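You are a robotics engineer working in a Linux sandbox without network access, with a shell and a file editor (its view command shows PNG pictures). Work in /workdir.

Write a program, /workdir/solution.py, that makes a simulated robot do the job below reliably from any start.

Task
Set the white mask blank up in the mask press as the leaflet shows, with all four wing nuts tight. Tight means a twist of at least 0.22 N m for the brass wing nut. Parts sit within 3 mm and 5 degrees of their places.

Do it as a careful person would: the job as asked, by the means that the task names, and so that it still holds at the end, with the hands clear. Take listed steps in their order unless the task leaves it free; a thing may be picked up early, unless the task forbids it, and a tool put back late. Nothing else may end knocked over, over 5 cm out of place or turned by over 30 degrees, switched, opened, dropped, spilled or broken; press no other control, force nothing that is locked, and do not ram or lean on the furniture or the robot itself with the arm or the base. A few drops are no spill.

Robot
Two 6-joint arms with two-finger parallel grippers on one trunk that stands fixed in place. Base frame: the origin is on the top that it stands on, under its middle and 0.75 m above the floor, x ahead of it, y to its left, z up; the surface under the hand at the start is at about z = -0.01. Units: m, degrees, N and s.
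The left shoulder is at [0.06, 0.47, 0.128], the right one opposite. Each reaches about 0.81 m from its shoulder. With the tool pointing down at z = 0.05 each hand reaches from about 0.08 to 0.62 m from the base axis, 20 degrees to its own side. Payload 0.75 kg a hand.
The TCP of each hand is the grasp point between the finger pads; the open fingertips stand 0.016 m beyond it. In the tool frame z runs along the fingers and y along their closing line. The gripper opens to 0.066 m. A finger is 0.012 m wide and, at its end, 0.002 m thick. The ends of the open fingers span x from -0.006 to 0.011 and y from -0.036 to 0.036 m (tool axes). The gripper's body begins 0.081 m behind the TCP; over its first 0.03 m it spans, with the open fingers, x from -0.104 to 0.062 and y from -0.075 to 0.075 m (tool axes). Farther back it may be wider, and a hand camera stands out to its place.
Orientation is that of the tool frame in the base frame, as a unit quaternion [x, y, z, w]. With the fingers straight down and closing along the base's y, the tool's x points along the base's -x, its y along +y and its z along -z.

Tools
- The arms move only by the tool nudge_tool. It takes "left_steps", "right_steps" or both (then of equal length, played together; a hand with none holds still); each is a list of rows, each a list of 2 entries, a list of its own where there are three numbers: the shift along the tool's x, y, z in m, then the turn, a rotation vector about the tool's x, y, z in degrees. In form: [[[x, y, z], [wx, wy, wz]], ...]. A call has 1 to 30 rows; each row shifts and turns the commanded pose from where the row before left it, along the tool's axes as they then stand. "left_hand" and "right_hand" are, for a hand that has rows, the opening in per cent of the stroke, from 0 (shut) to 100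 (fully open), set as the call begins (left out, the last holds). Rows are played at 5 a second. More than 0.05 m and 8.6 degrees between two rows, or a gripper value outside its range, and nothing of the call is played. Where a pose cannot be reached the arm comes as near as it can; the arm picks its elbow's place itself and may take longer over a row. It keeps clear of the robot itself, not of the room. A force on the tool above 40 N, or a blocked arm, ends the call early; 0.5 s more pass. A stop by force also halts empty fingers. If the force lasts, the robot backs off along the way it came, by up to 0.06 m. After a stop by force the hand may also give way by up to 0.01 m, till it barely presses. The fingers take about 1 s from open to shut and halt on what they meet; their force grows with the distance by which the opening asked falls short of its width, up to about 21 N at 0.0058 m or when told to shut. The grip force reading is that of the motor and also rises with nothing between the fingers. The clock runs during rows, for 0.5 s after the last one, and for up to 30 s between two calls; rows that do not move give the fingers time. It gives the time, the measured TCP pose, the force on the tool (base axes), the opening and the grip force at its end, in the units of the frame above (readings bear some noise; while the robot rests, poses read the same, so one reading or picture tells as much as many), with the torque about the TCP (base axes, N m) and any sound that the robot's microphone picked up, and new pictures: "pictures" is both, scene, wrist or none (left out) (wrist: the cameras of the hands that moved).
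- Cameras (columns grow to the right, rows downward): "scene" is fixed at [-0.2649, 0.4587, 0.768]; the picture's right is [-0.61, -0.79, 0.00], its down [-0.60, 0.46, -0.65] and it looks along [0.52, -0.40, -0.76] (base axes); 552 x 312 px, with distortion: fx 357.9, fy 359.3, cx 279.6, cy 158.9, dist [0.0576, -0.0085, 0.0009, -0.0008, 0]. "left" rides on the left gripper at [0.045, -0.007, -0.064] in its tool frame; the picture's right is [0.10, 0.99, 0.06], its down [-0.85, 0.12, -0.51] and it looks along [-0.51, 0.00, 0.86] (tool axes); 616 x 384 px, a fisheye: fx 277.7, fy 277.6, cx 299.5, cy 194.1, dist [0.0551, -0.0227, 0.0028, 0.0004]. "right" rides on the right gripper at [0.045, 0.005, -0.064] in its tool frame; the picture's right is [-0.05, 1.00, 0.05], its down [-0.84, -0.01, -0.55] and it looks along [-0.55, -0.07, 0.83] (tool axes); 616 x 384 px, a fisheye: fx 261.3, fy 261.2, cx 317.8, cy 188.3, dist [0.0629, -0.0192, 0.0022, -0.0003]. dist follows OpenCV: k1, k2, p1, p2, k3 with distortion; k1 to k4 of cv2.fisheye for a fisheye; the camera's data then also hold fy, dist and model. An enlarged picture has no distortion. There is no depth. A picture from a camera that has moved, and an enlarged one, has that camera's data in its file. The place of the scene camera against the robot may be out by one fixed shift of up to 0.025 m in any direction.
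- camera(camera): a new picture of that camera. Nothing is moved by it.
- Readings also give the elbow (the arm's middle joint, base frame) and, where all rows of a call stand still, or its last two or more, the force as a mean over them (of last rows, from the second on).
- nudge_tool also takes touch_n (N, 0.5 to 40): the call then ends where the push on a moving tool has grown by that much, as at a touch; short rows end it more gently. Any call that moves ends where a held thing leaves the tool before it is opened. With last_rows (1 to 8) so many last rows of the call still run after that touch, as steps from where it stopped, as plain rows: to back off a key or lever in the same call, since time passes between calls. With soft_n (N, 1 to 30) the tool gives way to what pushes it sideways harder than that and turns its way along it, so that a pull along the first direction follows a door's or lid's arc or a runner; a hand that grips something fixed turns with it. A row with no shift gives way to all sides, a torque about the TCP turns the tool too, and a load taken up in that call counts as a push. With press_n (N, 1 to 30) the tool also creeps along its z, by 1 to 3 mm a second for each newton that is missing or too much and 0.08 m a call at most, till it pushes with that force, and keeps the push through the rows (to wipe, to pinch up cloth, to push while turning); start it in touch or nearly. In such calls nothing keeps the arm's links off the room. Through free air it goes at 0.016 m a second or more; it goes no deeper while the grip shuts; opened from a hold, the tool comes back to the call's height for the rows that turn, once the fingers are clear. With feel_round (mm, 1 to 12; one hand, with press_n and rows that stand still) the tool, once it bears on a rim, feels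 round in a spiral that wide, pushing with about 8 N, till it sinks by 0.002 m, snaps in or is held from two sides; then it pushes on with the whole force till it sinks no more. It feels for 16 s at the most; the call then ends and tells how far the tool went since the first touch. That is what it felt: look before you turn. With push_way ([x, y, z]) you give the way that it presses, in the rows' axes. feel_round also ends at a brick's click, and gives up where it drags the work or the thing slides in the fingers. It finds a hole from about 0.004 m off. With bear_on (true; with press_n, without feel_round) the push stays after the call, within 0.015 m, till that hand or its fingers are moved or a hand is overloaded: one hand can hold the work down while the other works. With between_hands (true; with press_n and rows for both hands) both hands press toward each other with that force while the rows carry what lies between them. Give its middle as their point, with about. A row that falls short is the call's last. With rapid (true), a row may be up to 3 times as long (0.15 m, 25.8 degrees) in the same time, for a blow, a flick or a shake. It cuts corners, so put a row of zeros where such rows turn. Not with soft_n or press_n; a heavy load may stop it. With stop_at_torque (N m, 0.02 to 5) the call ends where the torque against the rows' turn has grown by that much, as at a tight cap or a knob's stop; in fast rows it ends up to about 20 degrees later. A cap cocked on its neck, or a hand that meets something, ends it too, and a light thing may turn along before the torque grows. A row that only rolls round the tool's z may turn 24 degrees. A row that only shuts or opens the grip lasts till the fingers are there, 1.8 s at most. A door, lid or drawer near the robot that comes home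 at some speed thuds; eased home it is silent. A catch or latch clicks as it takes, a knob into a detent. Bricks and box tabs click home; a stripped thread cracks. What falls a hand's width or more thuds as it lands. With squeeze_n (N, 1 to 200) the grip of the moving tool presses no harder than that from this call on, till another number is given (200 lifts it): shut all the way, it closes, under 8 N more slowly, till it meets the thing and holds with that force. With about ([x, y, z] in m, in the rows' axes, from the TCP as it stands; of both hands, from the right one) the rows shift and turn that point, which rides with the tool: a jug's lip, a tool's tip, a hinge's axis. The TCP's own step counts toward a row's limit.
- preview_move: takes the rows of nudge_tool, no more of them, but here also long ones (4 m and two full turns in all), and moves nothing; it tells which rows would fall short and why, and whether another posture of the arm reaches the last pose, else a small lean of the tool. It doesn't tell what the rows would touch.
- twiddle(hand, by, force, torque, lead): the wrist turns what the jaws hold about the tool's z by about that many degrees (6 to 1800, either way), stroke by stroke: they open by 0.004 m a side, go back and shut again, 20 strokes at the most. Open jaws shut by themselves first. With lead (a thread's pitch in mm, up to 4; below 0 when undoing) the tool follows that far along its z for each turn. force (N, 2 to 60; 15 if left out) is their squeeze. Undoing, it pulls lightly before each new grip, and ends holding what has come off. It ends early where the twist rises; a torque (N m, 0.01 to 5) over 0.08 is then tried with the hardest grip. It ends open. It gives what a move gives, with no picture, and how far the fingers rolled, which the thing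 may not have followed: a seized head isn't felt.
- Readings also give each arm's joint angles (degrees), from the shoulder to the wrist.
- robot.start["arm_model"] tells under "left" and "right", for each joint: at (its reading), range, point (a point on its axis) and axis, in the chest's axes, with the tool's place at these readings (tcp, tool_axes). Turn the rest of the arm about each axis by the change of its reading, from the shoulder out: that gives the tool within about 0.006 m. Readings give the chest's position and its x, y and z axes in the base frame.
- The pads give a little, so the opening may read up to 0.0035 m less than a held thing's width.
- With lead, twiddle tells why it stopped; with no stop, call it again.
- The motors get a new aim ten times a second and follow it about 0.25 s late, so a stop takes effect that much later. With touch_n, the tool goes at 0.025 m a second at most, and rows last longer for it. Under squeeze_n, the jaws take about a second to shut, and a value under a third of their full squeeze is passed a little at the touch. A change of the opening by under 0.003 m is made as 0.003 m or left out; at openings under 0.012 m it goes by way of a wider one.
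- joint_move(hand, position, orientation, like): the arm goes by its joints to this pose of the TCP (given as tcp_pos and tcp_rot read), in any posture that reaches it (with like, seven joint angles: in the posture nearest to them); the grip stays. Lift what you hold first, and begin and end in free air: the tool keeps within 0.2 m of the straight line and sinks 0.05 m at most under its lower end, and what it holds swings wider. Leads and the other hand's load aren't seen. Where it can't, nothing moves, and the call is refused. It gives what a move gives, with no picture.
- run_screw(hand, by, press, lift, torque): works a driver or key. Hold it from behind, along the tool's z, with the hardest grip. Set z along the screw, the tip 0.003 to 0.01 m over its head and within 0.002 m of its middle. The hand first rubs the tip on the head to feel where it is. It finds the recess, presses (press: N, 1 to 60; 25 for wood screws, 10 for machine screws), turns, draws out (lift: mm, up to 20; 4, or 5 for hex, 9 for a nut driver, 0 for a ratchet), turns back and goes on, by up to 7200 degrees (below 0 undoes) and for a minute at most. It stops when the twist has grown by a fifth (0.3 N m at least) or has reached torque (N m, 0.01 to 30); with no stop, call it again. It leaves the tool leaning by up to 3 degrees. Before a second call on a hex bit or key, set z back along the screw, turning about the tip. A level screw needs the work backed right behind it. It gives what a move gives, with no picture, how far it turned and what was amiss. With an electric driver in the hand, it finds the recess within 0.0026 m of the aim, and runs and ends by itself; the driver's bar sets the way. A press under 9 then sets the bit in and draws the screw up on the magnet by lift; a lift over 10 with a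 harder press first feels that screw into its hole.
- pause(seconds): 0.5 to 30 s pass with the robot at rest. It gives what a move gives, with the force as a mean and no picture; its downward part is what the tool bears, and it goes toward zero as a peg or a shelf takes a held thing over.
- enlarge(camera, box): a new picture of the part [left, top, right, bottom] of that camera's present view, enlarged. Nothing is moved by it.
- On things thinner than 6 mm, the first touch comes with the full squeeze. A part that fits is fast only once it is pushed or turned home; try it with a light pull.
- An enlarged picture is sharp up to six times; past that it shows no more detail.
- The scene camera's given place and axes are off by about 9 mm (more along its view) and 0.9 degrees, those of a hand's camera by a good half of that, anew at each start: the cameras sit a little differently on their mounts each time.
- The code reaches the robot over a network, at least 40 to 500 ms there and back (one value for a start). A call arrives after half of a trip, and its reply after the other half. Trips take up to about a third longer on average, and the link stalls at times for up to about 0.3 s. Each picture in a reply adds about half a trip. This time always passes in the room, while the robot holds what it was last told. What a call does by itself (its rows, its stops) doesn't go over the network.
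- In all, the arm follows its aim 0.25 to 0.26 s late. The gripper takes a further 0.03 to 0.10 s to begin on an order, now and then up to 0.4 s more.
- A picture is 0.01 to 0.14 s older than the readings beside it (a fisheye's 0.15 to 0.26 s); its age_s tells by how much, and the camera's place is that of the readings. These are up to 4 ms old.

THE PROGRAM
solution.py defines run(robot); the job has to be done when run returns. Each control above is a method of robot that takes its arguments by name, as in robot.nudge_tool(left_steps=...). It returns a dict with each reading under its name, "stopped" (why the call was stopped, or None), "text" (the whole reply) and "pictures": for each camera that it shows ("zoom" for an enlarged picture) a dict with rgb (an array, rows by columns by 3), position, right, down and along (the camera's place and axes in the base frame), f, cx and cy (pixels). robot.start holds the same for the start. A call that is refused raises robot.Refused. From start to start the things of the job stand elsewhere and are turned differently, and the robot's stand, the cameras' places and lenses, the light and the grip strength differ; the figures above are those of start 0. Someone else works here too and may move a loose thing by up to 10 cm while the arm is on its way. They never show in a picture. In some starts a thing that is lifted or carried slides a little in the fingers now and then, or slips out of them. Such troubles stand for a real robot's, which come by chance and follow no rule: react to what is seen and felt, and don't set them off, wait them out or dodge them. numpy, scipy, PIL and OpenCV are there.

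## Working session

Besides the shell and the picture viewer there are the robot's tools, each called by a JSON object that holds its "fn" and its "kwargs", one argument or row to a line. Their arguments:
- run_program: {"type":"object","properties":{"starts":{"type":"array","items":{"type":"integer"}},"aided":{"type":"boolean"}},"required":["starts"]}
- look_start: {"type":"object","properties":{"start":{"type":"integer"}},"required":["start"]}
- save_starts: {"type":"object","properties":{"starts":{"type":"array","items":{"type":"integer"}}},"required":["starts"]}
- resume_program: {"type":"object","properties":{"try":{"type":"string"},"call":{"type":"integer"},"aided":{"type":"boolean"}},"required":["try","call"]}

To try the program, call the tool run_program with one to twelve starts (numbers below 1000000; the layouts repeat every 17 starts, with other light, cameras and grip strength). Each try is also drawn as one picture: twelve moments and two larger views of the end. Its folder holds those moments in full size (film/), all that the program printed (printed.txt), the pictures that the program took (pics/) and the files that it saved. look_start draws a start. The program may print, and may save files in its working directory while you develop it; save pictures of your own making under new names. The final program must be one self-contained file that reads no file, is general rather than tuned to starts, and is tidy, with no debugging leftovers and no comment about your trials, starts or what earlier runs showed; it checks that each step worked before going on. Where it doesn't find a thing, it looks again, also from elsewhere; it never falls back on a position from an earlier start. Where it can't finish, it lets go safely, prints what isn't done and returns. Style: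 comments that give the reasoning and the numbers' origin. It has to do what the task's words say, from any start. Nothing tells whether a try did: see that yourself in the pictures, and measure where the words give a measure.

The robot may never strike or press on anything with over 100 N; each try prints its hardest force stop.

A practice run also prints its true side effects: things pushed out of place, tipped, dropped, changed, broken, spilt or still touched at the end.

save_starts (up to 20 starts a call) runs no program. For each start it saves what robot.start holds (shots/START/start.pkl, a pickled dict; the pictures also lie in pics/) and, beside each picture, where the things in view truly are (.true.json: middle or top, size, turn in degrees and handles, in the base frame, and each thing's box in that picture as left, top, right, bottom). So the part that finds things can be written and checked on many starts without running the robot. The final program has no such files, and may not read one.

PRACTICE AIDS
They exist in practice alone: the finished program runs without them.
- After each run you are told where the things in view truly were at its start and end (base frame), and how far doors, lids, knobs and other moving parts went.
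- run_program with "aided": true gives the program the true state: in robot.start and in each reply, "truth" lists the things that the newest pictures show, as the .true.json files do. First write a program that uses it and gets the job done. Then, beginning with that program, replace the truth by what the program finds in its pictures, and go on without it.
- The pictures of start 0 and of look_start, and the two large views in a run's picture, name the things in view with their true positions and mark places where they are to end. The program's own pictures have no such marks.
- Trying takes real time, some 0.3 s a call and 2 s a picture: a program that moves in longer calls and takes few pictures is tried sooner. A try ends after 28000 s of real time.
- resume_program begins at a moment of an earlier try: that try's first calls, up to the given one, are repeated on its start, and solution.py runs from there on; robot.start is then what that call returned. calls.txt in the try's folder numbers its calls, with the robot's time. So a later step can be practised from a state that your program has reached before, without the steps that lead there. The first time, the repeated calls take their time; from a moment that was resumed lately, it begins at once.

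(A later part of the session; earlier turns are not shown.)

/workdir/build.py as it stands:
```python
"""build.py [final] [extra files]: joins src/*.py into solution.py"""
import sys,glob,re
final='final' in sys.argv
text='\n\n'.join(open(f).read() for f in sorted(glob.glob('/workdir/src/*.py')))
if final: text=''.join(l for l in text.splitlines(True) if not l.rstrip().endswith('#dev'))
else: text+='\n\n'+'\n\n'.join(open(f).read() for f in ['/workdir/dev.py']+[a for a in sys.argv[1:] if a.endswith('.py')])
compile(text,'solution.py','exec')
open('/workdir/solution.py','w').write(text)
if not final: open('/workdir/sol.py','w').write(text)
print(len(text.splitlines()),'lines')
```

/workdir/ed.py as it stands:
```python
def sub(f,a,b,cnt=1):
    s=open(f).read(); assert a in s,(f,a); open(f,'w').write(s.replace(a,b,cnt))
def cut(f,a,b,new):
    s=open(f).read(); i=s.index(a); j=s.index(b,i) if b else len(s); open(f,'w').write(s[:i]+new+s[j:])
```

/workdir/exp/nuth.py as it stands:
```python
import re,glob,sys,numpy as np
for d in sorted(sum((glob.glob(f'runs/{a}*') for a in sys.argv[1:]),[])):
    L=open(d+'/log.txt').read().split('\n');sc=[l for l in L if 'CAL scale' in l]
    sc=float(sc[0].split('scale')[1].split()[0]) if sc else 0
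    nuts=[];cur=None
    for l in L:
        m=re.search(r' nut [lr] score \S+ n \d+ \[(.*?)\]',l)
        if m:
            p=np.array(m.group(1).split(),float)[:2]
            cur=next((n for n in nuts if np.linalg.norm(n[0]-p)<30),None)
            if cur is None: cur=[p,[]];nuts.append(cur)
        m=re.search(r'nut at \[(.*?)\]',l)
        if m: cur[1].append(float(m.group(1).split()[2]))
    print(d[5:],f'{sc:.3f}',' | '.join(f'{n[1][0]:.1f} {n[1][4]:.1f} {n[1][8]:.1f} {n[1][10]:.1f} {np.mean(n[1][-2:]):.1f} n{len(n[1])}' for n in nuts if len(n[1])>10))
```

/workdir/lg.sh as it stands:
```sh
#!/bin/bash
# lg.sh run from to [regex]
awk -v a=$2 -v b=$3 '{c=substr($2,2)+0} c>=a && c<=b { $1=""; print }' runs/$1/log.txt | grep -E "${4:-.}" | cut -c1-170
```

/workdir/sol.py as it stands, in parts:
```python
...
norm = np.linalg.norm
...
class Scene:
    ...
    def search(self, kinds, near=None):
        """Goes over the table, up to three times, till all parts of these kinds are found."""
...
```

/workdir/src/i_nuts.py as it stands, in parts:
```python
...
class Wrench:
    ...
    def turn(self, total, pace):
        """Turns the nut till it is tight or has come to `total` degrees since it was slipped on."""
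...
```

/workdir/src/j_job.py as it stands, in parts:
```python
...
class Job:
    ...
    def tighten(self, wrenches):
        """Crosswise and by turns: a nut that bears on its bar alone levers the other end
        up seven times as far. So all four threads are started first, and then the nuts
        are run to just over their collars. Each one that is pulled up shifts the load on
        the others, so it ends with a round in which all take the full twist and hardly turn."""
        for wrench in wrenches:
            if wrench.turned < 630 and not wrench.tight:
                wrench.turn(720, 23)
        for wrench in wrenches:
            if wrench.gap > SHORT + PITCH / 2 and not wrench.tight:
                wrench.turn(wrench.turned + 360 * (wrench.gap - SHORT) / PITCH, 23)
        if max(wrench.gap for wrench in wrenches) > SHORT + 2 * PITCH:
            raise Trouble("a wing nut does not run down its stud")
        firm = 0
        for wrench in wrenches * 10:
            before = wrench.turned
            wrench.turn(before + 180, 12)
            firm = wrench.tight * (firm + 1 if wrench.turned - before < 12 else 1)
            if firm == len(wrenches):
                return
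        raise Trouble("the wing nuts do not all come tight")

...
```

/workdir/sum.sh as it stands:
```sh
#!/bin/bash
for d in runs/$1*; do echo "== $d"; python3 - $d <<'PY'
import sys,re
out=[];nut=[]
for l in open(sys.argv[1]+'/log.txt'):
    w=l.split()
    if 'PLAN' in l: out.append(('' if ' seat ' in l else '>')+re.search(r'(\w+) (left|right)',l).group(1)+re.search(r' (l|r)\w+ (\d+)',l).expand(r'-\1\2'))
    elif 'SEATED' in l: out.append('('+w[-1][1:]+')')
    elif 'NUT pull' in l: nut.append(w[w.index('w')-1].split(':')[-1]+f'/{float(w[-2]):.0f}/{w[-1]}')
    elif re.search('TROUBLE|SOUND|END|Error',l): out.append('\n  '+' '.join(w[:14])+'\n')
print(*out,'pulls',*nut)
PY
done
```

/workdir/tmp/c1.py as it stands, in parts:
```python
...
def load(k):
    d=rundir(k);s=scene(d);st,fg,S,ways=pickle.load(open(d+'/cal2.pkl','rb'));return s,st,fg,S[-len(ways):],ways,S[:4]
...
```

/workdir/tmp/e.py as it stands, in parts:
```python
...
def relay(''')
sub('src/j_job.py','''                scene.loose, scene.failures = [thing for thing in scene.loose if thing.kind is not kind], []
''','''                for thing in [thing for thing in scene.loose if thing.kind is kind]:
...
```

{"fn": "run_program", "kwargs": {
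  "starts": [54,56,58,59,61,64,65,66,68,79]
}}

```text
start 54: the program ran to its end; ended at 2170 s after 1736 calls; force stops 0; side effects: none; picture: runs/044_start54/film.png
truly, at the start (base frame, m): mask press middle [0.23, -0.018, 0.054], turned -18.0 degrees; red eye block middle [0.307, 0.165, 0.026], turned -142.0 degrees; red eye block middle [0.196, 0.306, 0.017], turned 73.0 degrees; white mask blank middle [0.405, 0.193, 0.022], turned 86.0 degrees; wooden top mould middle [0.33, -0.323, 0.031], turned -99.0 degrees; blue clamp bar middle [0.247, -0.287, 0.006], turned 179.0 degrees; blue clamp bar middle [0.196, -0.245, 0.006], turned 177.0 degrees; black collar middle [0.234, 0.158, 0.005], turned 161.0 degrees; black collar middle [0.18, 0.177, -0.004], turned 85.0 degrees; black collar middle [0.241, 0.252, 0.005], turned -23.0 degrees; black collar middle [0.261, 0.414, -0.004], turned -67.0 degrees; brass wing nut middle [0.41, 0.327, 0.01], turned 162.0 degrees; brass wing nut middle [0.33, 0.216, 0.01], turned 79.0 degrees; brass wing nut middle [0.286, 0.332, 0.01], turned -17.0 degrees; press project board middle [0.311, -0.022, -0.004], turned -97.0 degrees; press leaflet middle [0.564, -0.049, 0.124], turned -99.0 degrees
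truly, at the end (base frame, m): mask press middle [0.23, -0.015, 0.054], turned -20.0 degrees; red eye block middle [0.195, -0.007, 0.043], turned -30.0 degrees; red eye block middle [0.263, -0.031, 0.044], turned -8.0 degrees; white mask blank middle [0.232, -0.012, 0.045], turned -20.0 degrees; wooden top mould middle [0.23, -0.016, 0.06], turned -20.0 degrees; blue clamp bar middle [0.301, -0.042, 0.081], turned -20.0 degrees; blue clamp bar middle [0.159, 0.01, 0.079], turned 160.0 degrees; black collar middle [0.182, 0.074, 0.089], turned 58.0 degrees; black collar middle [0.277, -0.104, 0.091], turned 162.0 degrees; black collar middle [0.323, 0.023, 0.091], turned -154.0 degrees; black collar middle [0.136, -0.054, 0.089], turned 16.0 degrees; brass wing nut middle [0.182, 0.074, 0.104], turned 35.0 degrees; brass wing nut middle [0.323, 0.023, 0.106], turned -37.0 degrees; brass wing nut middle [0.277, -0.104, 0.106], turned -26.0 degrees; brass wing nut middle [0.136, -0.053, 0.103], turned -161.0 degrees; purple ribbon reel middle [0.042, -0.723, -0.001], turned -96.0 degrees
The mask is in the press and all four wing nuts are tight.

start 56: the program ran to its end; ended at 2372 s after 1708 calls; force stops 0; side effects: none; picture: runs/044_start56/film.png
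truly, at the start (base frame, m): mask press middle [0.297, 0.021, 0.063], turned -94.0 degrees; red eye block middle [0.335, 0.307, 0.032], turned -104.0 degrees; red eye block middle [0.241, 0.419, 0.023], turned 122.0 degrees; white mask blank middle [0.463, 0.298, 0.024], turned 172.0 degrees; wooden top mould middle [0.347, -0.269, 0.042], turned -85.0 degrees; blue clamp bar middle [0.241, -0.276, 0.012], turned 176.0 degrees; blue clamp bar middle [0.179, -0.297, 0.012], turned 157.0 degrees; black collar middle [0.161, -0.132, 0.002], turned -158.0 degrees; black collar middle [0.287, 0.2, 0.011], turned -65.0 degrees; black collar middle [0.261, 0.264, 0.011], turned 65.0 degrees; black collar middle [0.446, 0.39, 0.002], turned 108.0 degrees; brass wing nut middle [0.299, 0.242, 0.016], turned 83.0 degrees; brass wing nut middle [0.297, 0.329, 0.016], turned -76.0 degrees; brass wing nut middle [0.315, 0.364, 0.016], turned -167.0 degrees; brass wing nut middle [0.206, -0.18, 0.016], turned -8.0 degrees; press project board middle [0.316, -0.001, 0.001], turned -94.0 degrees
truly, at the end (base frame, m): mask press middle [0.296, 0.019, 0.063], turned -99.0 degrees; red eye block middle [0.298, 0.057, 0.052], turned -110.0 degrees; red eye block middle [0.286, -0.019, 0.052], turned 93.0 degrees; white mask blank middle [0.3, 0.018, 0.054], turned -99.0 degrees; wooden top mould middle [0.296, 0.019, 0.07], turned -99.0 degrees; blue clamp bar middle [0.284, -0.059, 0.091], turned -99.0 degrees; blue clamp bar middle [0.309, 0.098, 0.091], turned 81.0 degrees; black collar middle [0.213, -0.047, 0.101], turned -158.0 degrees; black collar middle [0.379, 0.086, 0.101], turned -175.0 degrees; black collar middle [0.353, -0.07, 0.101], turned -153.0 degrees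; black collar middle [0.239, 0.109, 0.101], turned -107.0 degrees; brass wing nut middle [0.238, 0.109, 0.117], turned 0.0 degrees; brass wing nut middle [0.379, 0.086, 0.117], turned -180.0 degrees; brass wing nut middle [0.353, -0.07, 0.117], turned -14.0 degrees; brass wing nut middle [0.213, -0.047, 0.117], turned -153.0 degrees; purple ribbon reel middle [0.081, -0.725, 0.005], turned 86.0 degrees
The mask is in the press and all four wing nuts are tight.

start 58: the program ran to its end; ended at 2918 s after 1884 calls; force stops 0; side effects: none; picture: runs/044_start58/film.png
truly, at the start (base frame, m): mask press middle [0.295, 0.021, 0.054], turned -94.0 degrees; red eye block middle [0.183, 0.184, 0.016], turned -79.0 degrees; red eye block middle [0.287, 0.243, 0.025], turned -170.0 degrees; white mask blank middle [0.376, 0.336, 0.017], turned 84.0 degrees; wooden top mould middle [0.398, -0.32, 0.03], turned 31.0 degrees; blue clamp bar middle [0.262, -0.255, 0.006], turned 175.0 degrees; blue clamp bar middle [0.219, -0.205, 0.006], turned -10.0 degrees; black collar middle [0.278, 0.183, 0.005], turned 54.0 degrees; black collar middle [0.19, 0.297, -0.004], turned -68.0 degrees; black collar middle [0.456, 0.326, 0.005], turned 83.0 degrees; black collar middle [0.2, 0.43, -0.004], turned -165.0 degrees; brass wing nut middle [0.281, 0.433, 0.001], turned -5.0 degrees; brass wing nut middle [0.294, 0.337, 0.01], turned 157.0 degrees; brass wing nut middle [0.291, 0.377, 0.01], turned 7.0 degrees; brass wing nut middle [0.171, -0.132, 0.005], turned -18.0 degrees
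truly, at the end (base frame, m): mask press middle [0.289, 0.029, 0.054], turned -100.0 degrees; red eye block middle [0.292, 0.065, 0.043], turned 70.0 degrees; red eye block middle [0.28, -0.006, 0.043], turned 93.0 degrees; wooden top mould middle [0.289, 0.029, 0.06], turned -100.0 degrees; blue clamp bar middle [0.301, 0.102, 0.079], turned 80.0 degrees; blue clamp bar middle [0.277, -0.044, 0.08], turned 81.0 degrees; black collar middle [0.211, -0.032, 0.09], turned 54.0 degrees; black collar middle [0.367, 0.09, 0.089], turned -2.0 degrees; black collar middle [0.235, 0.112, 0.089], turned 149.0 degrees; black collar middle [0.342, -0.055, 0.09], turned -78.0 degrees; brass wing nut middle [0.211, -0.033, 0.104], turned -144.0 degrees; brass wing nut middle [0.236, 0.113, 0.104], turned -87.0 degrees; brass wing nut middle [0.367, 0.091, 0.104], turned -15.0 degrees; brass wing nut middle [0.342, -0.055, 0.104], turned 60.0 degrees; purple ribbon reel middle [0.087, -0.706, -0.001], turned 86.0 degrees
The mask is in the press and all four wing nuts are tight.

start 59: the program ran to its end; ended at 2799 s after 1715 calls; force stops 0; side effects: none; picture: runs/044_start59/film.png
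truly, at the start (base frame, m): mask press middle [0.292, 0.091, 0.062], turned 166.0 degrees; red eye block middle [0.311, 0.353, 0.034], turned 153.0 degrees; red eye block middle [0.332, 0.254, 0.034], turned -13.0 degrees; white mask blank middle [0.434, 0.324, 0.03], turned 84.0 degrees; wooden top mould middle [0.378, -0.213, 0.043], turned 101.0 degrees; blue clamp bar middle [0.282, -0.22, 0.014], turned 11.0 degrees; blue clamp bar middle [0.214, -0.288, 0.014], turned 158.0 degrees; black collar middle [0.253, 0.244, 0.013], turned 161.0 degrees; black collar middle [0.315, 0.222, 0.013], turned 67.0 degrees; black collar middle [0.338, 0.438, 0.013], turned 159.0 degrees; black collar middle [0.301, 0.392, 0.013], turned -18.0 degrees; brass wing nut middle [0.366, 0.414, 0.019], turned 8.0 degrees; brass wing nut middle [0.224, 0.314, 0.01], turned -130.0 degrees; brass wing nut middle [0.278, 0.446, 0.019], turned -173.0 degrees; brass wing nut middle [0.2, -0.089, 0.01], turned 103.0 degrees
truly, at the end (base frame, m): mask press middle [0.291, 0.095, 0.062], turned 165.0 degrees; red eye block middle [0.327, 0.089, 0.052], turned 154.0 degrees; red eye block middle [0.257, 0.108, 0.051], turned -4.0 degrees; white mask blank middle [0.29, 0.091, 0.054], turned 165.0 degrees; wooden top mould middle [0.291, 0.095, 0.068], turned 165.0 degrees; blue clamp bar middle [0.22, 0.115, 0.087], turned -15.0 degrees; blue clamp bar middle [0.362, 0.075, 0.089], turned 165.0 degrees; black collar middle [0.345, 0.011, 0.099], turned 82.0 degrees; black collar middle [0.237, 0.18, 0.097], turned -90.0 degrees; black collar middle [0.38, 0.14, 0.099], turned 38.0 degrees; black collar middle [0.202, 0.05, 0.097], turned -128.0 degrees; brass wing nut middle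 [0.236, 0.18, 0.112], turned -157.0 degrees; brass wing nut middle [0.38, 0.14, 0.114], turned -170.0 degrees; brass wing nut middle [0.201, 0.05, 0.111], turned 37.0 degrees; brass wing nut middle [0.345, 0.01, 0.114], turned 43.0 degrees; purple ribbon reel middle [0.13, -0.669, 0.008], turned -93.0 degrees
The mask is in the press and all four wing nuts are tight.

start 61: the program ran to its end; ended at 2861 s after 1891 calls; force stops 0; side effects: none; picture: runs/044_start61/film.png
truly, at the start (base frame, m): mask press middle [0.285, -0.023, 0.06], turned -83.0 degrees; red eye block middle [0.247, 0.186, 0.03], turned 145.0 degrees; red eye block middle [0.118, 0.242, 0.005], turned 107.0 degrees; white mask blank middle [0.406, 0.278, 0.023], turned 6.0 degrees; wooden top mould middle [0.389, -0.269, 0.04], turned 101.0 degrees; blue clamp bar middle [0.292, -0.314, 0.011], turned -174.0 degrees; blue clamp bar middle [0.214, -0.303, 0.011], turned -1.0 degrees; black collar middle [0.196, 0.191, 0.01], turned -118.0 degrees; black collar middle [0.318, 0.355, 0.01], turned 88.0 degrees; black collar middle [0.227, 0.326, 0.01], turned -69.0 degrees; black collar middle [0.264, 0.379, 0.001], turned -13.0 degrees; brass wing nut middle [0.164, 0.371, 0.006], turned 17.0 degrees; brass wing nut middle [0.22, 0.275, 0.015], turned -164.0 degrees; brass wing nut middle [0.285, 0.222, 0.015], turned -153.0 degrees; brass wing nut middle [0.291, -0.18, 0.015], turned 114.0 degrees; press project board middle [0.307, -0.027, 0.001], turned -84.0 degrees
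truly, at the end (base frame, m): mask press middle [0.283, -0.021, 0.06], turned -84.0 degrees; red eye block middle [0.276, 0.015, 0.049], turned 86.0 degrees; red eye block middle [0.284, -0.058, 0.049], turned -72.0 degrees; white mask blank middle [0.287, -0.021, 0.051], turned -84.0 degrees; wooden top mould middle [0.283, -0.021, 0.066], turned -84.0 degrees; blue clamp bar middle [0.275, 0.053, 0.086], turned -84.0 degrees; blue clamp bar middle [0.292, -0.097, 0.086], turned -84.0 degrees; black collar middle [0.207, 0.046, 0.096], turned -17.0 degrees; black collar middle [0.342, 0.062, 0.096], turned -9.0 degrees; black collar middle [0.224, -0.103, 0.097], turned 103.0 degrees; black collar middle [0.359, -0.088, 0.097], turned 163.0 degrees; brass wing nut middle [0.359, -0.089, 0.111], turned -178.0 degrees; brass wing nut middle [0.343, 0.061, 0.111], turned 90.0 degrees; brass wing nut middle [0.207, 0.046, 0.111], turned 99.0 degrees; brass wing nut middle [0.224, -0.104, 0.111], turned -162.0 degrees; purple ribbon reel middle [0.211, -0.783, 0.004], turned -84.0 degrees
The mask is in the press and all four wing nuts are tight.

start 64: the program ran to its end; ended at 2290 s after 1792 calls; force stops 0; side effects: none; picture: runs/044_start64/film.png
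truly, at the start (base frame, m): mask press middle [0.273, -0.075, 0.063], turned -89.0 degrees; red eye block middle [0.253, 0.077, 0.033], turned 120.0 degrees; red eye block middle [0.259, 0.135, 0.033], turned -87.0 degrees; white mask blank middle [0.357, 0.176, 0.03], turned 70.0 degrees; wooden top mould middle [0.347, -0.4, 0.038], turned -94.0 degrees; blue clamp bar middle [0.257, -0.343, 0.013], turned 172.0 degrees; blue clamp bar middle [0.201, -0.371, 0.013], turned 175.0 degrees; black collar middle [0.275, 0.228, 0.012], turned -161.0 degrees; black collar middle [0.147, 0.03, 0.003], turned -98.0 degrees; black collar middle [0.194, 0.155, 0.012], turned 130.0 degrees; black collar middle [0.333, 0.305, 0.012], turned 155.0 degrees; brass wing nut middle [0.241, 0.296, 0.017], turned -96.0 degrees; brass wing nut middle [0.182, 0.337, 0.009], turned -142.0 degrees; brass wing nut middle [0.181, 0.182, 0.017], turned 163.0 degrees; brass wing nut middle [0.44, -0.347, 0.009], turned 23.0 degrees; press project board middle [0.294, -0.075, 0.003], turned -89.0 degrees
truly, at the end (base frame, m): mask press middle [0.273, -0.075, 0.063], turned -89.0 degrees; red eye block middle [0.27, -0.113, 0.052], turned 102.0 degrees; red eye block middle [0.268, -0.037, 0.052], turned 81.0 degrees; white mask blank middle [0.276, -0.075, 0.055], turned -89.0 degrees; wooden top mould middle [0.273, -0.074, 0.07], turned -89.0 degrees; blue clamp bar middle [0.274, -0.151, 0.09], turned 91.0 degrees; blue clamp bar middle [0.272, 0.003, 0.09], turned -89.0 degrees; black collar middle [0.341, 0.003, 0.1], turned 7.0 degrees; black collar middle [0.205, -0.153, 0.101], turned 58.0 degrees; black collar middle [0.201, 0.002, 0.1], turned -97.0 degrees; black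 collar middle [0.344, -0.15, 0.101], turned 15.0 degrees; brass wing nut middle [0.341, 0.004, 0.116], turned 91.0 degrees; brass wing nut middle [0.344, -0.151, 0.116], turned 58.0 degrees; brass wing nut middle [0.202, 0.001, 0.116], turned 103.0 degrees; brass wing nut middle [0.205, -0.154, 0.116], turned -103.0 degrees; purple ribbon reel middle [0.13, -0.819, 0.007], turned 91.0 degrees
The mask is in the press and all four wing nuts are tight.

start 65: the program ran to its end; ended at 3015 s after 1968 calls; force stops 0; side effects: none; picture: runs/044_start65/film.png
truly, at the start (base frame, m): mask press middle [0.252, -0.049, 0.057], turned -86.0 degrees; red eye block middle [0.275, 0.095, 0.029], turned -177.0 degrees; red eye block middle [0.146, 0.167, 0.004], turned 61.0 degrees; white mask blank middle [0.38, 0.176, 0.026], turned 99.0 degrees; wooden top mould middle [0.392, -0.301, 0.038], turned 97.0 degrees; blue clamp bar middle [0.313, -0.337, 0.01], turned 180.0 degrees; blue clamp bar middle [0.19, -0.337, 0.008], turned 70.0 degrees; black collar middle [0.187, 0.215, 0.009], turned -160.0 degrees; black collar middle [0.266, 0.25, 0.009], turned 76.0 degrees; black collar middle [0.323, 0.357, 0.001], turned -123.0 degrees; black collar middle [0.223, 0.082, 0.009], turned -64.0 degrees; brass wing nut middle [0.266, 0.185, 0.014], turned 40.0 degrees; brass wing nut middle [0.203, 0.261, 0.014], turned 15.0 degrees; brass wing nut middle [0.181, 0.338, 0.006], turned 3.0 degrees; brass wing nut middle [0.276, -0.217, 0.014], turned 36.0 degrees; press project board middle [0.321, -0.056, 0.0], turned -85.0 degrees
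truly, at the end (base frame, m): mask press middle [0.246, -0.058, 0.057], turned -90.0 degrees; red eye block middle [0.242, -0.022, 0.047], turned -100.0 degrees; red eye block middle [0.242, -0.094, 0.047], turned 101.0 degrees; white mask blank middle [0.249, -0.058, 0.049], turned -90.0 degrees; wooden top mould middle [0.245, -0.058, 0.064], turned -90.0 degrees; blue clamp bar middle [0.244, -0.132, 0.083], turned 90.0 degrees; blue clamp bar middle [0.245, 0.016, 0.083], turned -90.0 degrees; black collar middle [0.312, 0.015, 0.094], turned 123.0 degrees; black collar middle [0.179, 0.017, 0.092], turned 158.0 degrees; black collar middle [0.179, -0.131, 0.091], turned 67.0 degrees; black collar middle [0.311, -0.132, 0.094], turned 19.0 degrees; brass wing nut middle [0.178, 0.016, 0.106], turned -90.0 degrees; brass wing nut middle [0.312, 0.016, 0.109], turned -77.0 degrees; brass wing nut middle [0.311, -0.132, 0.108], turned 13.0 degrees; brass wing nut middle [0.178, -0.132, 0.106], turned -130.0 degrees; purple ribbon reel middle [0.203, -0.808, 0.003], turned -85.0 degrees
The mask is in the press and all four wing nuts are tight.

start 66: the program ran to its end; ended at 2007 s after 1706 calls; force stops 0; side effects: none; picture: runs/044_start66/film.png
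truly, at the start (base frame, m): mask press middle [0.26, 0.086, 0.057], turned -95.0 degrees; red eye block middle [0.189, 0.277, 0.028], turned 6.0 degrees; red eye block middle [0.246, 0.359, 0.028], turned -30.0 degrees; white mask blank middle [0.366, 0.311, 0.024], turned 86.0 degrees; wooden top mould middle [0.322, -0.174, 0.037], turned 80.0 degrees; blue clamp bar middle [0.208, -0.198, 0.008], turned 7.0 degrees; blue clamp bar middle [0.129, -0.259, 0.008], turned 155.0 degrees; black collar middle [0.141, -0.063, 0.007], turned -52.0 degrees; black collar middle [0.454, 0.488, -0.001], turned -124.0 degrees; black collar middle [0.166, 0.175, 0.007], turned -2.0 degrees; black collar middle [0.219, 0.425, 0.007], turned -149.0 degrees; brass wing nut middle [0.211, 0.466, 0.013], turned 90.0 degrees; brass wing nut middle [0.279, 0.256, 0.013], turned -79.0 degrees; brass wing nut middle [0.287, 0.506, 0.004], turned -50.0 degrees; brass wing nut middle [0.153, 0.063, 0.013], turned 88.0 degrees; press project board middle [0.283, 0.084, -0.002], turned -95.0 degrees
truly, at the end (base frame, m): mask press middle [0.26, 0.087, 0.057], turned -95.0 degrees; red eye block middle [0.26, 0.123, 0.046], turned -106.0 degrees; red eye block middle [0.253, 0.052, 0.046], turned -84.0 degrees; white mask blank middle [0.264, 0.087, 0.048], turned -95.0 degrees; wooden top mould middle [0.26, 0.087, 0.063], turned -95.0 degrees; blue clamp bar middle [0.267, 0.162, 0.083], turned 85.0 degrees; blue clamp bar middle [0.254, 0.014, 0.082], turned -95.0 degrees; black collar middle [0.187, 0.02, 0.093], turned -60.0 degrees; black collar middle [0.2, 0.168, 0.093], turned 147.0 degrees; black collar middle [0.32, 0.007, 0.092], turned -85.0 degrees; black collar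 middle [0.334, 0.155, 0.093], turned 90.0 degrees; brass wing nut middle [0.32, 0.007, 0.107], turned 101.0 degrees; brass wing nut middle [0.333, 0.155, 0.107], turned 75.0 degrees; brass wing nut middle [0.2, 0.167, 0.107], turned 100.0 degrees; brass wing nut middle [0.187, 0.02, 0.107], turned 38.0 degrees; purple ribbon reel middle [0.069, -0.628, 0.002], turned -94.0 degrees
The mask is in the press and all four wing nuts are tight.

start 68: the program ran to its end; ended at 3201 s after 3104 calls; force stops 0; side effects: none; picture: runs/044_start68/film.png
truly, at the start (base frame, m): mask press middle [0.257, 0.002, 0.054], turned 178.0 degrees; red eye block middle [0.222, 0.169, 0.024], turned 154.0 degrees; red eye block middle [0.201, 0.378, 0.016], turned 141.0 degrees; white mask blank middle [0.358, 0.313, 0.017], turned -105.0 degrees; wooden top mould middle [0.388, -0.271, 0.034], turned 96.0 degrees; blue clamp bar middle [0.307, -0.32, 0.004], turned -168.0 degrees; blue clamp bar middle [0.244, -0.371, 0.004], turned 4.0 degrees; black collar middle [0.198, 0.207, 0.003], turned -37.0 degrees; black collar middle [0.138, 0.21, -0.005], turned -84.0 degrees; black collar middle [0.125, 0.338, -0.001], turned 96.0 degrees; black collar middle [0.159, 0.318, 0.003], turned -149.0 degrees; brass wing nut middle [0.173, 0.125, 0.009], turned 59.0 degrees; brass wing nut middle [0.245, 0.243, 0.009], turned 140.0 degrees; brass wing nut middle [0.23, 0.348, 0.009], turned -26.0 degrees; brass wing nut middle [0.181, -0.207, 0.0], turned -62.0 degrees; press project board middle [0.306, -0.025, -0.006], turned -84.0 degrees
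truly, at the end (base frame, m): mask press middle [0.252, -0.002, 0.054], turned 171.0 degrees; red eye block middle [0.216, 0.007, 0.043], turned 3.0 degrees; red eye block middle [0.29, -0.004, 0.043], turned -19.0 degrees; wooden top mould middle [0.252, -0.003, 0.06], turned 171.0 degrees; blue clamp bar middle [0.177, 0.011, 0.08], turned 171.0 degrees; blue clamp bar middle [0.327, -0.014, 0.08], turned -9.0 degrees; black collar middle [0.188, 0.078, 0.09], turned -157.0 degrees; black collar middle [0.167, -0.057, 0.09], turned -137.0 degrees; black collar middle [0.317, -0.081, 0.091], turned 89.0 degrees; black collar middle [0.338, 0.054, 0.091], turned 85.0 degrees; brass wing nut middle [0.167, -0.058, 0.105], turned -57.0 degrees; brass wing nut middle [0.188, 0.077, 0.105], turned 42.0 degrees; brass wing nut middle [0.338, 0.054, 0.105], turned -139.0 degrees; brass wing nut middle [0.317, -0.081, 0.105], turned -138.0 degrees; purple ribbon reel middle [0.203, -0.779, -0.002], turned -84.0 degrees; blue gem packet middle [0.108, -0.784, -0.002], turned -78.0 degrees
The mask is in the press and all four wing nuts are tight.

start 79: the program ran to its end; ended at 2277 s after 2236 calls; force stops 1, the hardest at 41 N; side effects: none; picture: runs/044_start79/film.png
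truly, at the start (base frame, m): mask press middle [0.314, -0.073, 0.058], turned -86.0 degrees; red eye block middle [0.303, 0.132, 0.029], turned 155.0 degrees; red eye block middle [0.159, 0.339, 0.004], turned -122.0 degrees; white mask blank middle [0.387, 0.169, 0.026], turned 83.0 degrees; wooden top mould middle [0.505, -0.415, 0.034], turned -179.0 degrees; blue clamp bar middle [0.291, -0.377, 0.009], turned 18.0 degrees; blue clamp bar middle [0.235, -0.419, 0.009], turned -169.0 degrees; black collar middle [0.186, -0.007, 0.0], turned 140.0 degrees; black collar middle [0.183, 0.05, 0.0], turned 85.0 degrees; black collar middle [0.351, 0.299, 0.008], turned 16.0 degrees; black collar middle [0.208, 0.21, 0.008], turned 12.0 degrees; brass wing nut middle [0.203, 0.141, 0.014], turned 102.0 degrees; brass wing nut middle [0.306, 0.285, 0.014], turned 98.0 degrees; brass wing nut middle [0.182, 0.259, 0.005], turned -73.0 degrees; brass wing nut middle [0.228, -0.232, 0.014], turned -158.0 degrees; press project board middle [0.335, -0.072, 0.0], turned -86.0 degrees
truly, at the end (base frame, m): mask press middle [0.312, -0.073, 0.058], turned -87.0 degrees; red eye block middle [0.307, -0.038, 0.048], turned -98.0 degrees; red eye block middle [0.31, -0.11, 0.048], turned -77.0 degrees; white mask blank middle [0.316, -0.073, 0.05], turned -87.0 degrees; wooden top mould middle [0.313, -0.073, 0.065], turned -87.0 degrees; blue clamp bar middle [0.317, -0.147, 0.084], turned -87.0 degrees; blue clamp bar middle [0.309, 0.002, 0.084], turned -88.0 degrees; black collar middle [0.249, -0.15, 0.094], turned -91.0 degrees; black collar middle [0.242, -0.001, 0.094], turned 55.0 degrees; black collar middle [0.383, -0.144, 0.094], turned -130.0 degrees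; black collar middle [0.376, 0.005, 0.094], turned 137.0 degrees; brass wing nut middle [0.242, -0.002, 0.109], turned 147.0 degrees; brass wing nut middle [0.376, 0.004, 0.109], turned 150.0 degrees; brass wing nut middle [0.383, -0.145, 0.109], turned -16.0 degrees; brass wing nut middle [0.249, -0.151, 0.109], turned 177.0 degrees; purple ribbon reel middle [0.2, -0.825, 0.003], turned -87.0 degrees
The mask is in the press and all four wing nuts are tight.
```

```bash
cd /workdir && ./sum.sh 044 | grep -v '^ $' | sed -E 's/ \(\.[6-9][0-9]\)//g; s/(block|mask|mould|bar|collar|nut)-[lr][0-9] //g' | grep -v END | cut -c1-330; ./py exp/nuth.py 044 | awk '{print $1,$2,$3,$7,$8,$14,$15,$21,$22,$28,$29}'
```

```text
== runs/044_start54

  495s c353 TROUBLE the right arm was stopped
 
 pulls 0.46/23/6.54 0.49/15/6.39 0.52/7/6.51 0.76/1/6.54 0.67/0/6.39 0.46/8/6.35 0.52/1/6.52 0.80/2/6.55 0.83/3/6.39
== runs/044_start56
>
  891s c621 TROUBLE not in 23.21
 
 pulls 0.51/6/6.72 0.51/8/6.72 0.58/0/6.76 0.60/1/6.72 0.52/2/6.72 0.47/-0/6.66
== runs/044_start58

  235s c159 TROUBLE the eye block has slipped
 (.52) (.31) >block-l10 bar-r10 
  890s c521 TROUBLE the collar is no longer where it was
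 
 pulls 0.52/35/5.46 0.46/5/5.03 0.52/2/5.46 0.96/-0/5.28 0.46/17/5.12 0.47/8/5.06 0.65/1/5.46 0.46/-0/5.26
== runs/044_start59

  272s c192 TROUBLE the mask is no longer where it was
 
 pulls 0.49/13/6.42 0.49/10/6.38 0.50/6/6.35 0.70/4/6.43 0.93/3/6.34 0.64/5/6.39 0.53/2/6.36 0.78/1/6.43
== runs/044_start61
>
 pulls 0.46/17/6.98 0.49/29/7.00 0.49/0/6.76 0.46/0/6.99 0.48/6/7.01 0.57/11/6.72 0.53/0/6.76 0.50/3/6.99 0.82/1/7.02
== runs/044_start64

 pulls 0.49/32/5.98 0.51/13/5.59 0.45/8/5.96 0.56/5/6.00 0.53/6/5.54 0.68/1/5.59 0.64/2/5.97 0.67/2/6.00
== runs/044_start65
>
  366s c278 TROUBLE not in 25.37
  448s c315 TROUBLE not in 23.98
  522s c351 TROUBLE not in 29.71
  525s c352 TROUBLE the eye block does not go in
 (.41) (.56) 
  3459s c1735 TROUBLE a wing nut is not seen on its stud
 pulls 0.54/3/6.21 0.46/22/5.99 0.47/8/5.96 0.49/9/6.11 0.76/1/6.21 0.58/2/6.00 0.52/2/5.96
== runs/044_start66

  363s c265 TROUBLE the right arm was stopped
 
 pulls 0.46/40/7.45 0.47/10/7.02 0.54/0/7.45 0.51/3/6.96 0.49/2/7.03 0.54/-0/7.13 0.53/0/7.45
== runs/044_start68
>collar-l30 
  1164s c1142 TROUBLE the collar is not held properly
 >collar-l28 
 pulls 0.48/10/6.62 0.50/10/6.35 0.47/7/6.34 0.97/2/6.63 0.74/4/6.36 0.53/5/6.35 0.74/-0/6.37 1.30/3/6.63 0.47/2/6.36 0.55/4/6.36
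== runs/044_start79
>block-l13 (.00) >
  995s c864 TROUBLE the left arm was stopped
 >
 pulls 0.46/26/6.34 0.59/2/6.30 0.54/1/6.34 0.64/11/6.34 0.50/8/6.26 0.64/1/6.30 0.59/2/6.35 1.06/0/6.34
044_start54 0.988 0.4 -6.5 n30 -6.5 n25 -6.9 n23 -6.5 n28
044_start56 1.040 0.9 -7.0 n24 -7.3 n23 -7.1 n27 -7.5 n24
044_start58 0.971 -0.8 -6.6 n27 -7.5 n26 -7.2 n26 -6.7 n25
044_start59 0.982 0.4 -6.7 n25 -6.6 n30 -6.4 n23 -6.5 n28
044_start61 0.993 1.1 -6.6 n26 -6.6 n31 -7.3 n29 -6.8 n28
044_start64 1.017 -0.4 -7.0 n26 -6.8 n27 -7.2 n25 -6.7 n20
044_start65 0.971 -0.0 -6.7 n27 -6.5 n29 -6.2 n24 -6.9 n22
044_start66 0.975 1.6 -6.2 n30 -6.4 n27 -6.6 n23 -6.7 n25
044_start68 0.997 1.3 -6.3 n30 -7.1 n30 -6.5 n24 -7.0 n28
044_start79 0.980 0.7 -6.6 n25 -6.7 n30 -7.0 n28 -6.6 n27
```

```bash
cd /workdir && for d in runs/044*; do echo -n "${d:14}: $(grep 'CAL scale' $d/log.txt | grep -o 'tilt [0-9.]*'); "; done; echo; grep -h -B3 "TROUBLE the .* arm was stopped" runs/044_start{54,66,79}/log.txt | awk '{ $1=""; print }' | cut -c1-210; ./lg.sh 044_start79 700 870 PLAN | tail -1;  ./lg.sh 044_start79 1 500 "PLAN|SEATED eye"
```

```text
54: tilt 0.4; 56: tilt 0.1; 58: tilt 0.1; 59: tilt 0.3; 61: tilt 0.0; 64: tilt 0.1; 65: tilt 0.2; 66: tilt 0.1; 68: tilt 0.2; 79: tilt 0.1; 
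 c351 settle 1 [ 0.5 0.53 -0.15]
 c352 gripped 17.90 18.67 32.80
 c353 STOP stopped in row 6 (right hand): the held thing left the tool; the commanded pose is now the measured one []
 c353 TROUBLE the right arm was stopped

 c263 settle 1 [-0.07 0.01 -0.63]
 c264 gripped 17.70 18.43 33.20
 c265 STOP stopped in row 6 (right hand): the held thing left the tool; the commanded pose is now the measured one []
 c265 TROUBLE the right arm was stopped

 c859 v138 near l score 0.88 n 171 [175.2 259.4 -4.9] yaw 106.5 tilt 0.2
 c859 examine [ 0.06 -0.01 0.23] 0.87 [175.1 259.2 -4.4] yaw 106.4 tilt 0.5
 c864 STOP stopped in row 1 (left hand): the force on the tool passed its limit at 41 N (the readings are from after the stop); the commanded pose is now the measured one []
 c864 TROUBLE the left arm was stopped
 c851 PLAN wing nut left 8.74 from [176. 260. 5.] to [110. 0. -3.8] yaw 135.0 tilt 0.0 RELAY w 38.62 lean 10.00 6.75 0.66
 c100 PLAN eye block left 1.55 from [295. 132. 31.] to [300.3 -36.8 29.3] yaw -96.6 tilt 0.1 seat w 17.55 lean 0.00 0.48 1.07
 c137 SEATED eye block [ 0.58 -0.44 0.43 -0.54 -0.59 -1.67] 0.66
 c140 PLAN eye block left 13.48 from [152. 340. 5.] to [260. 150. 4.7] yaw 0.0 tilt 0.0 RELAY w 38.82 lean 60.00 1.63 3.17
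 c162 PLAN eye block left 2.67 from [261. 149. 29.] to [ 304.5 -109.4 29.2] yaw -76.7 tilt 0.1 seat w 17.55 lean 20.00 0.85 1.38
 c197 SEATED eye block [ 0.07 -0.13 -1.32 0.03 -0.04 0.09] 0.89
 c197 PLAN mask left 6.33 from [383. 169. 27.] to [305.9 -72.8 57.1] yaw -86.7 tilt 0.1 seat w 48.03 lean 10.00 0.70 4.93
 c235 PLAN top mould right 1.18 from [ 496. -415. 34.] to [306.1 -72.8 32.8] yaw -86.7 tilt 0.1 seat w 18.82 lean 0.00 0.63 0.55
 c283 PLAN clamp bar right 1.40 from [ 283. -377. 8.] to [ 310.3 -147.3 83.1] yaw -86.6 tilt 0.1 seat w 18.53 lean 0.00 0.78 0.62
 c344 PLAN clamp bar right 4.00 from [ 227. -420. 9.] to [301.3 1.2 83.2] yaw -86.6 tilt 0.1 seat w 18.53 lean 0.00 3.05 0.95
 c400 PLAN collar left 1.20 from [176. 51. 0.] to [234.1 -2.2 95.2] yaw -86.5 tilt 0.1 seat w 17.71 lean 0.00 0.56 0.64
 c444 PLAN collar right 1.68 from [178. -6. 0.] to [ 243.1 -151.1 95.1] yaw -86.7 tilt 0.1 seat w 17.71 lean 10.00 0.89 0.67
 c481 PLAN collar left 1.74 from [201. 211. 8.] to [369. 5.4 95.5] yaw -86.7 tilt 0.1 seat w 17.71 lean 10.00 0.65 0.98
```

```bash
cd /workdir && cat > exp/nuth2.py <<'E'
import re,sys,numpy as np
for d in sys.argv[1:]:
    nuts=[]
    for l in open(f'runs/{d}/log.txt'):
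        m=re.search(r' nut ([lr]) score \S+ n \d+ \[(.*?)\]',l)
        if m:
            p=np.array(m.group(2).split(),float)
            cur=next((n for n in nuts if np.linalg.norm(n[0]-p)<40),None)
            if cur is None: cur=[p,[],m.group(1)];nuts.append(cur)
            cur[1].append(p[2])
    for n in nuts: print(d,n[2],n[0][:2].round(),n[1][:2],n[1][-7:])
E
./py exp/nuth2.py 044_start65 044_start54 | sed 's/np.float64//g; s/[()]//g'; ./lg.sh 044_start65 1715 1745 "NUT|nut|TROUBLE|whole|STOP" | cut -c1-150; grep "whole" runs/044_start65/log.txt | tail -2 | cut -c1-120; ls runs/044_start65/film | tail -3
```

```text
044_start65 r [ 324. -120.] [103.1, 103.3] [96.5, 94.7, 96.2, 96.5, 96.5, 96.4, 96.4]
044_start65 l [180.  19.] [102.6, 102.6] [96.4, 96.2, 96.4, 96.2, 95.8, 96.2, 95.9]
044_start65 l [313.  28.] [102.7, 103.2] [96.7, 97.2, 96.5, 96.6, 96.8, 97.1, 96.8]
044_start65 r [ 190. -128.] [102.8, 102.4] [97.1, 96.9, 96.7, 96.3, 96.3, 95.5, 95.8]
044_start54 l [321.  22.] [102.0, 102.6] [95.7, 94.8, 94.9, 95.2, 94.9, 95.1, 94.9]
044_start54 l [136. -60.] [100.9, 101.1] [94.6, 94.2, 93.7, 94.0, 93.8, 94.0, 93.9]
044_start54 l [178.  69.] [101.0, 101.2] [94.6, 94.6, 94.1, 94.1, 93.6, 93.7, 93.6]
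044_start54 r [ 279. -106.] [102.5, 101.9] [95.4, 95.3, 94.7, 95.1, 95.0, 94.8, 95.1]
 c1735 v293 nut r score 0.50 n 153 [ 311.8 -129.4 94.7] yaw -152.3 tilt 0.2
 c1735 nut at [ 8.5 -10.65 -8.41] off 31.11
 c1735 TROUBLE a wing nut is not seen on its stud
 c1742 v294 whole l score 0.69 n 290 [246.2 -59. 3.8] yaw -90.1 tilt 0.2
3849s c1946 v323 whole l score 0.78 n 214 [246.2 -58.6   3.4] yaw -90.1 tilt 0.3
3879s c1964 v326 whole l score 0.75 n 235 [246.6 -58.7   3.4] yaw -90.3 tilt 0.3
09_2293s.png
10_2680s.png
11_3015s.png
```

```bash
cd /workdir && python3 - <<'E'
import json,glob,re
o=[]
for n in range(17):
    for f in glob.glob(f'shots/{n}/pics/*scene*.true.json'):
        o+=[f"{n}:{t['tilt']}" for t in json.load(open(f))['things'] if t['name']=='mask press']
print(*o)
for d in sorted(glob.glob('runs/04[014]*')):
    yaw=None;ev=[]
    for l in open(d+'/log.txt'):
        if 'NUT pull' in l: ev.append('pull '+re.search(r'pull (.*?) w ',l).group(1)[-62:]+re.search(r' \[.*?\]',l).group(0))
        elif 'NUT stroke' in l: ev.append('s')
        m=re.search(r' whole [lr] .* yaw (\S+)',l)
        if m:
            y=float(m.group(1))
            if yaw is not None and abs((y-yaw+180)%360-180)>1.8 and ev: print(d[5:],l.split()[1],f'{y-yaw:.1f}',*ev)
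            yaw=y;ev=[]
E
```

```text
0:0 1:0 2:0 3:1 4:0 5:0 6:0 7:0 8:1 9:0 10:0 11:0 12:0 13:0 14:1 15:0 16:0
044_start56 c1704 -4.9 s pull 32:0.32 34:0.47 [ 1.1  1.1 -1.5]
044_start58 c1766 -5.1 s pull 31:0.36 33:0.96 [-6.   5.5 -0.1]
044_start65 c1742 -3.6 s
044_start68 c3027 -5.8 s s pull 32:0.13 37:0.27 39:0.74 [ 0.7 -4.1 -3.5]
```

```bash
cd /workdir && f() { ./lg.sh $1 $2 $3 "NUT str|nut at|STOP.*torque" | sed -E 's/ \((left|right) hand.*//' | cut -c1-90 | tr '\n' ';'; echo; echo; }; f 044_start56 1678 1704; f 044_start58 1740 1766; f 044_start65 1700 1736; f 044_start68 2990 3027
```

```text
 c1682 STOP stopped in row 5; c1682 NUT stroke 36.31 24.00 [-0.1 1.9 0. ] [-0.16 0. 0.01]; c1687 nut at [-1.44 -4.01 -7.46] off -0.18; c1701 nut at [-1.13 -4.12 -7.51] off 3.51;

 c1745 STOP stopped in row 5; c1745 NUT stroke 38.67 21.80 [-1.3 1.3 0.5] [0.06 0.15 0.04]; c1750 nut at [ 0.41 0.65 -7.11] off -2.33; c1763 nut at [ 0.59 0.88 -7.05] off 3.08;

 c1702 nut at [ 0.25 -0.21 -6.02] off -0.16; c1706 STOP stopped in row 13; c1706 NUT stroke 134.78 21.30 [1.4 0.9 1.2] [-0.1 -0.01 -0.08]; c1711 nut at [-0.05 -0.66 -6.62] off -2.88; c1735 nut at [ 8.5 -10.65 -8.41] off 31.11;

 c2992 NUT stroke 114.83 24.10 [-2.3 3.2 2.3] [-0.11 -0.13 0.27]; c2997 nut at [-0.42 0.07 -6.54] off 0.55; c3004 STOP stopped in row 5; c3004 NUT stroke 36.60 22.60 [ 0.4 2.4 -0.6] [0.1 0.08 0.06]; c3009 nut at [-3.57 -2.74 -7.13] off 0.06; c3024 nut at [-3.33 -2.44 -6.94] off 9.37;
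```

```bash
cd /workdir && ./lg.sh 044_start65 225 280 "PLAN|held m|lower|gripped" | sed -E 's/lower //; s/ \[[^]]*\]$//' | cut -c1-125 | tr '\n' ';'; echo; ./lg.sh 044_start65 352 440 "PLAN|SEATED eye|lower" | sed -E 's/lower //' | cut -c1-60 | tr '\n' ';'; python3 - <<'E'
from ed import *
sub('src/j_job.py','''            wrench.turn(before + 180, 12)
''','''            wrench.turn(before + 180, 8)       # slowly, as the stop comes late and the press would turn along
''')
E
```

```text
 c239 gripped 16.20 17.38 25.90; c242 held moved [-4.29 -0.94 -0.01]; c245 held moved [ 0.74 -0.23 -0.06]; c248 held moved [ 0.58 -0.22 0.04]; c251 33.11 [-0.31 -0.47 34.1 ]; c252 30.10 [ 0.17 0.25 30.5 ]; c253 26.50 [ 0.21 2.23 27.37]; c254 18.37 [-0.37 3.3 25.13]; c255 16.13 [-0.64 3.3 25.12]; c256 16.12 [-0.74 3.33 25.12]; c258 16.12 [-0.45 2.88 25.03]; c260 16.03 [-1.27 2.87 24.72]; c262 15.72 [-0.64 2.7 24.94]; c264 15.72 [-0.21 2.45 25.06]; c266 15.72 [-0.09 2.5 25.05]; c268 15.72 [-2.91 2.65 24.69]; c270 15.69 [-1.6 2.75 24.82]; c272 15.69 [-0.62 2.51 24.86]; c274 15.69 [ 0.74 2.46 25.05]; c276 15.69 [ 1.78 2.36 24.95]; c278 held moved [ 0.54 0.06 -0.28];
 c367 SEATED eye block [ 0.93 -0.79 -9.01 -1.52 -2.31 2.88] ; c370 SEATED eye block [ 0.06 -0.81 -7.89 -0.78 -0.1 -2.05] ; c373 SEATED eye block [ 1.16 0.73 -8.06 1.28 -2.64 -3.02] 0; c379 PLAN eye block left 1.90 from [131. 104. 20.] to [251.; c410 32.17 [-0.3 -0.11 30.5 ] [ 0.3 -2.4 2.9]; c411 26.50 [ 0.15 -0.68 26.91] [ 6.6 -21. 0.6]; c412 17.91 [-0.02 -0.77 16.71] [ 0.6 -2.6 3.9]; c413 7.71 [-0.22 -0.64 10.29] [ 6.1 -19.9 1.5]; c414 3.88 [-1.19 -0.62 2.2 ] [-2.2 3.6 2. ]; c421 SEATED eye block [ 0.05 -0.42 -1.08 -0.34 -0.2 1. ] 0.; c421 PLAN mask left 1.51 from [383. 176. 23.] to [252.8 -50;
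```

```bash
cd /workdir && python3 build.py final && wc -l solution.py && grep -n -E "note\(|show\(|#dev|truth|open\(|imwrite" solution.py; awk 'length>120' solution.py | wc -l; grep -n -i -E "\b(trial|tried|start [0-9]+|run [0-9]+|layout|earlier)\b" solution.py; ./py -c "import solution" 2>&1 | tail -3; which pyflakes; python3 -m pyflakes solution.py 2>&1 | head
```

```text
2046 lines
2046 solution.py
656:    It starts at T, which is about `off` mm from the truth, and is held to T
0
1782:    def examine(self, arm, thing, earlier=()):
1786:        if earlier:
1788:            fit = fit.score > 0.55 and Fit([*earlier, view], kind.shape, fit.pose, 1, (3, 3, 3, 3, 3, 5), others)
python3.13: No module named pyflakeswhich: no pyflakes in (/usr/local/sbin:/usr/local/bin:/usr/sbin:/usr/bin:/sbin:/bin)
```

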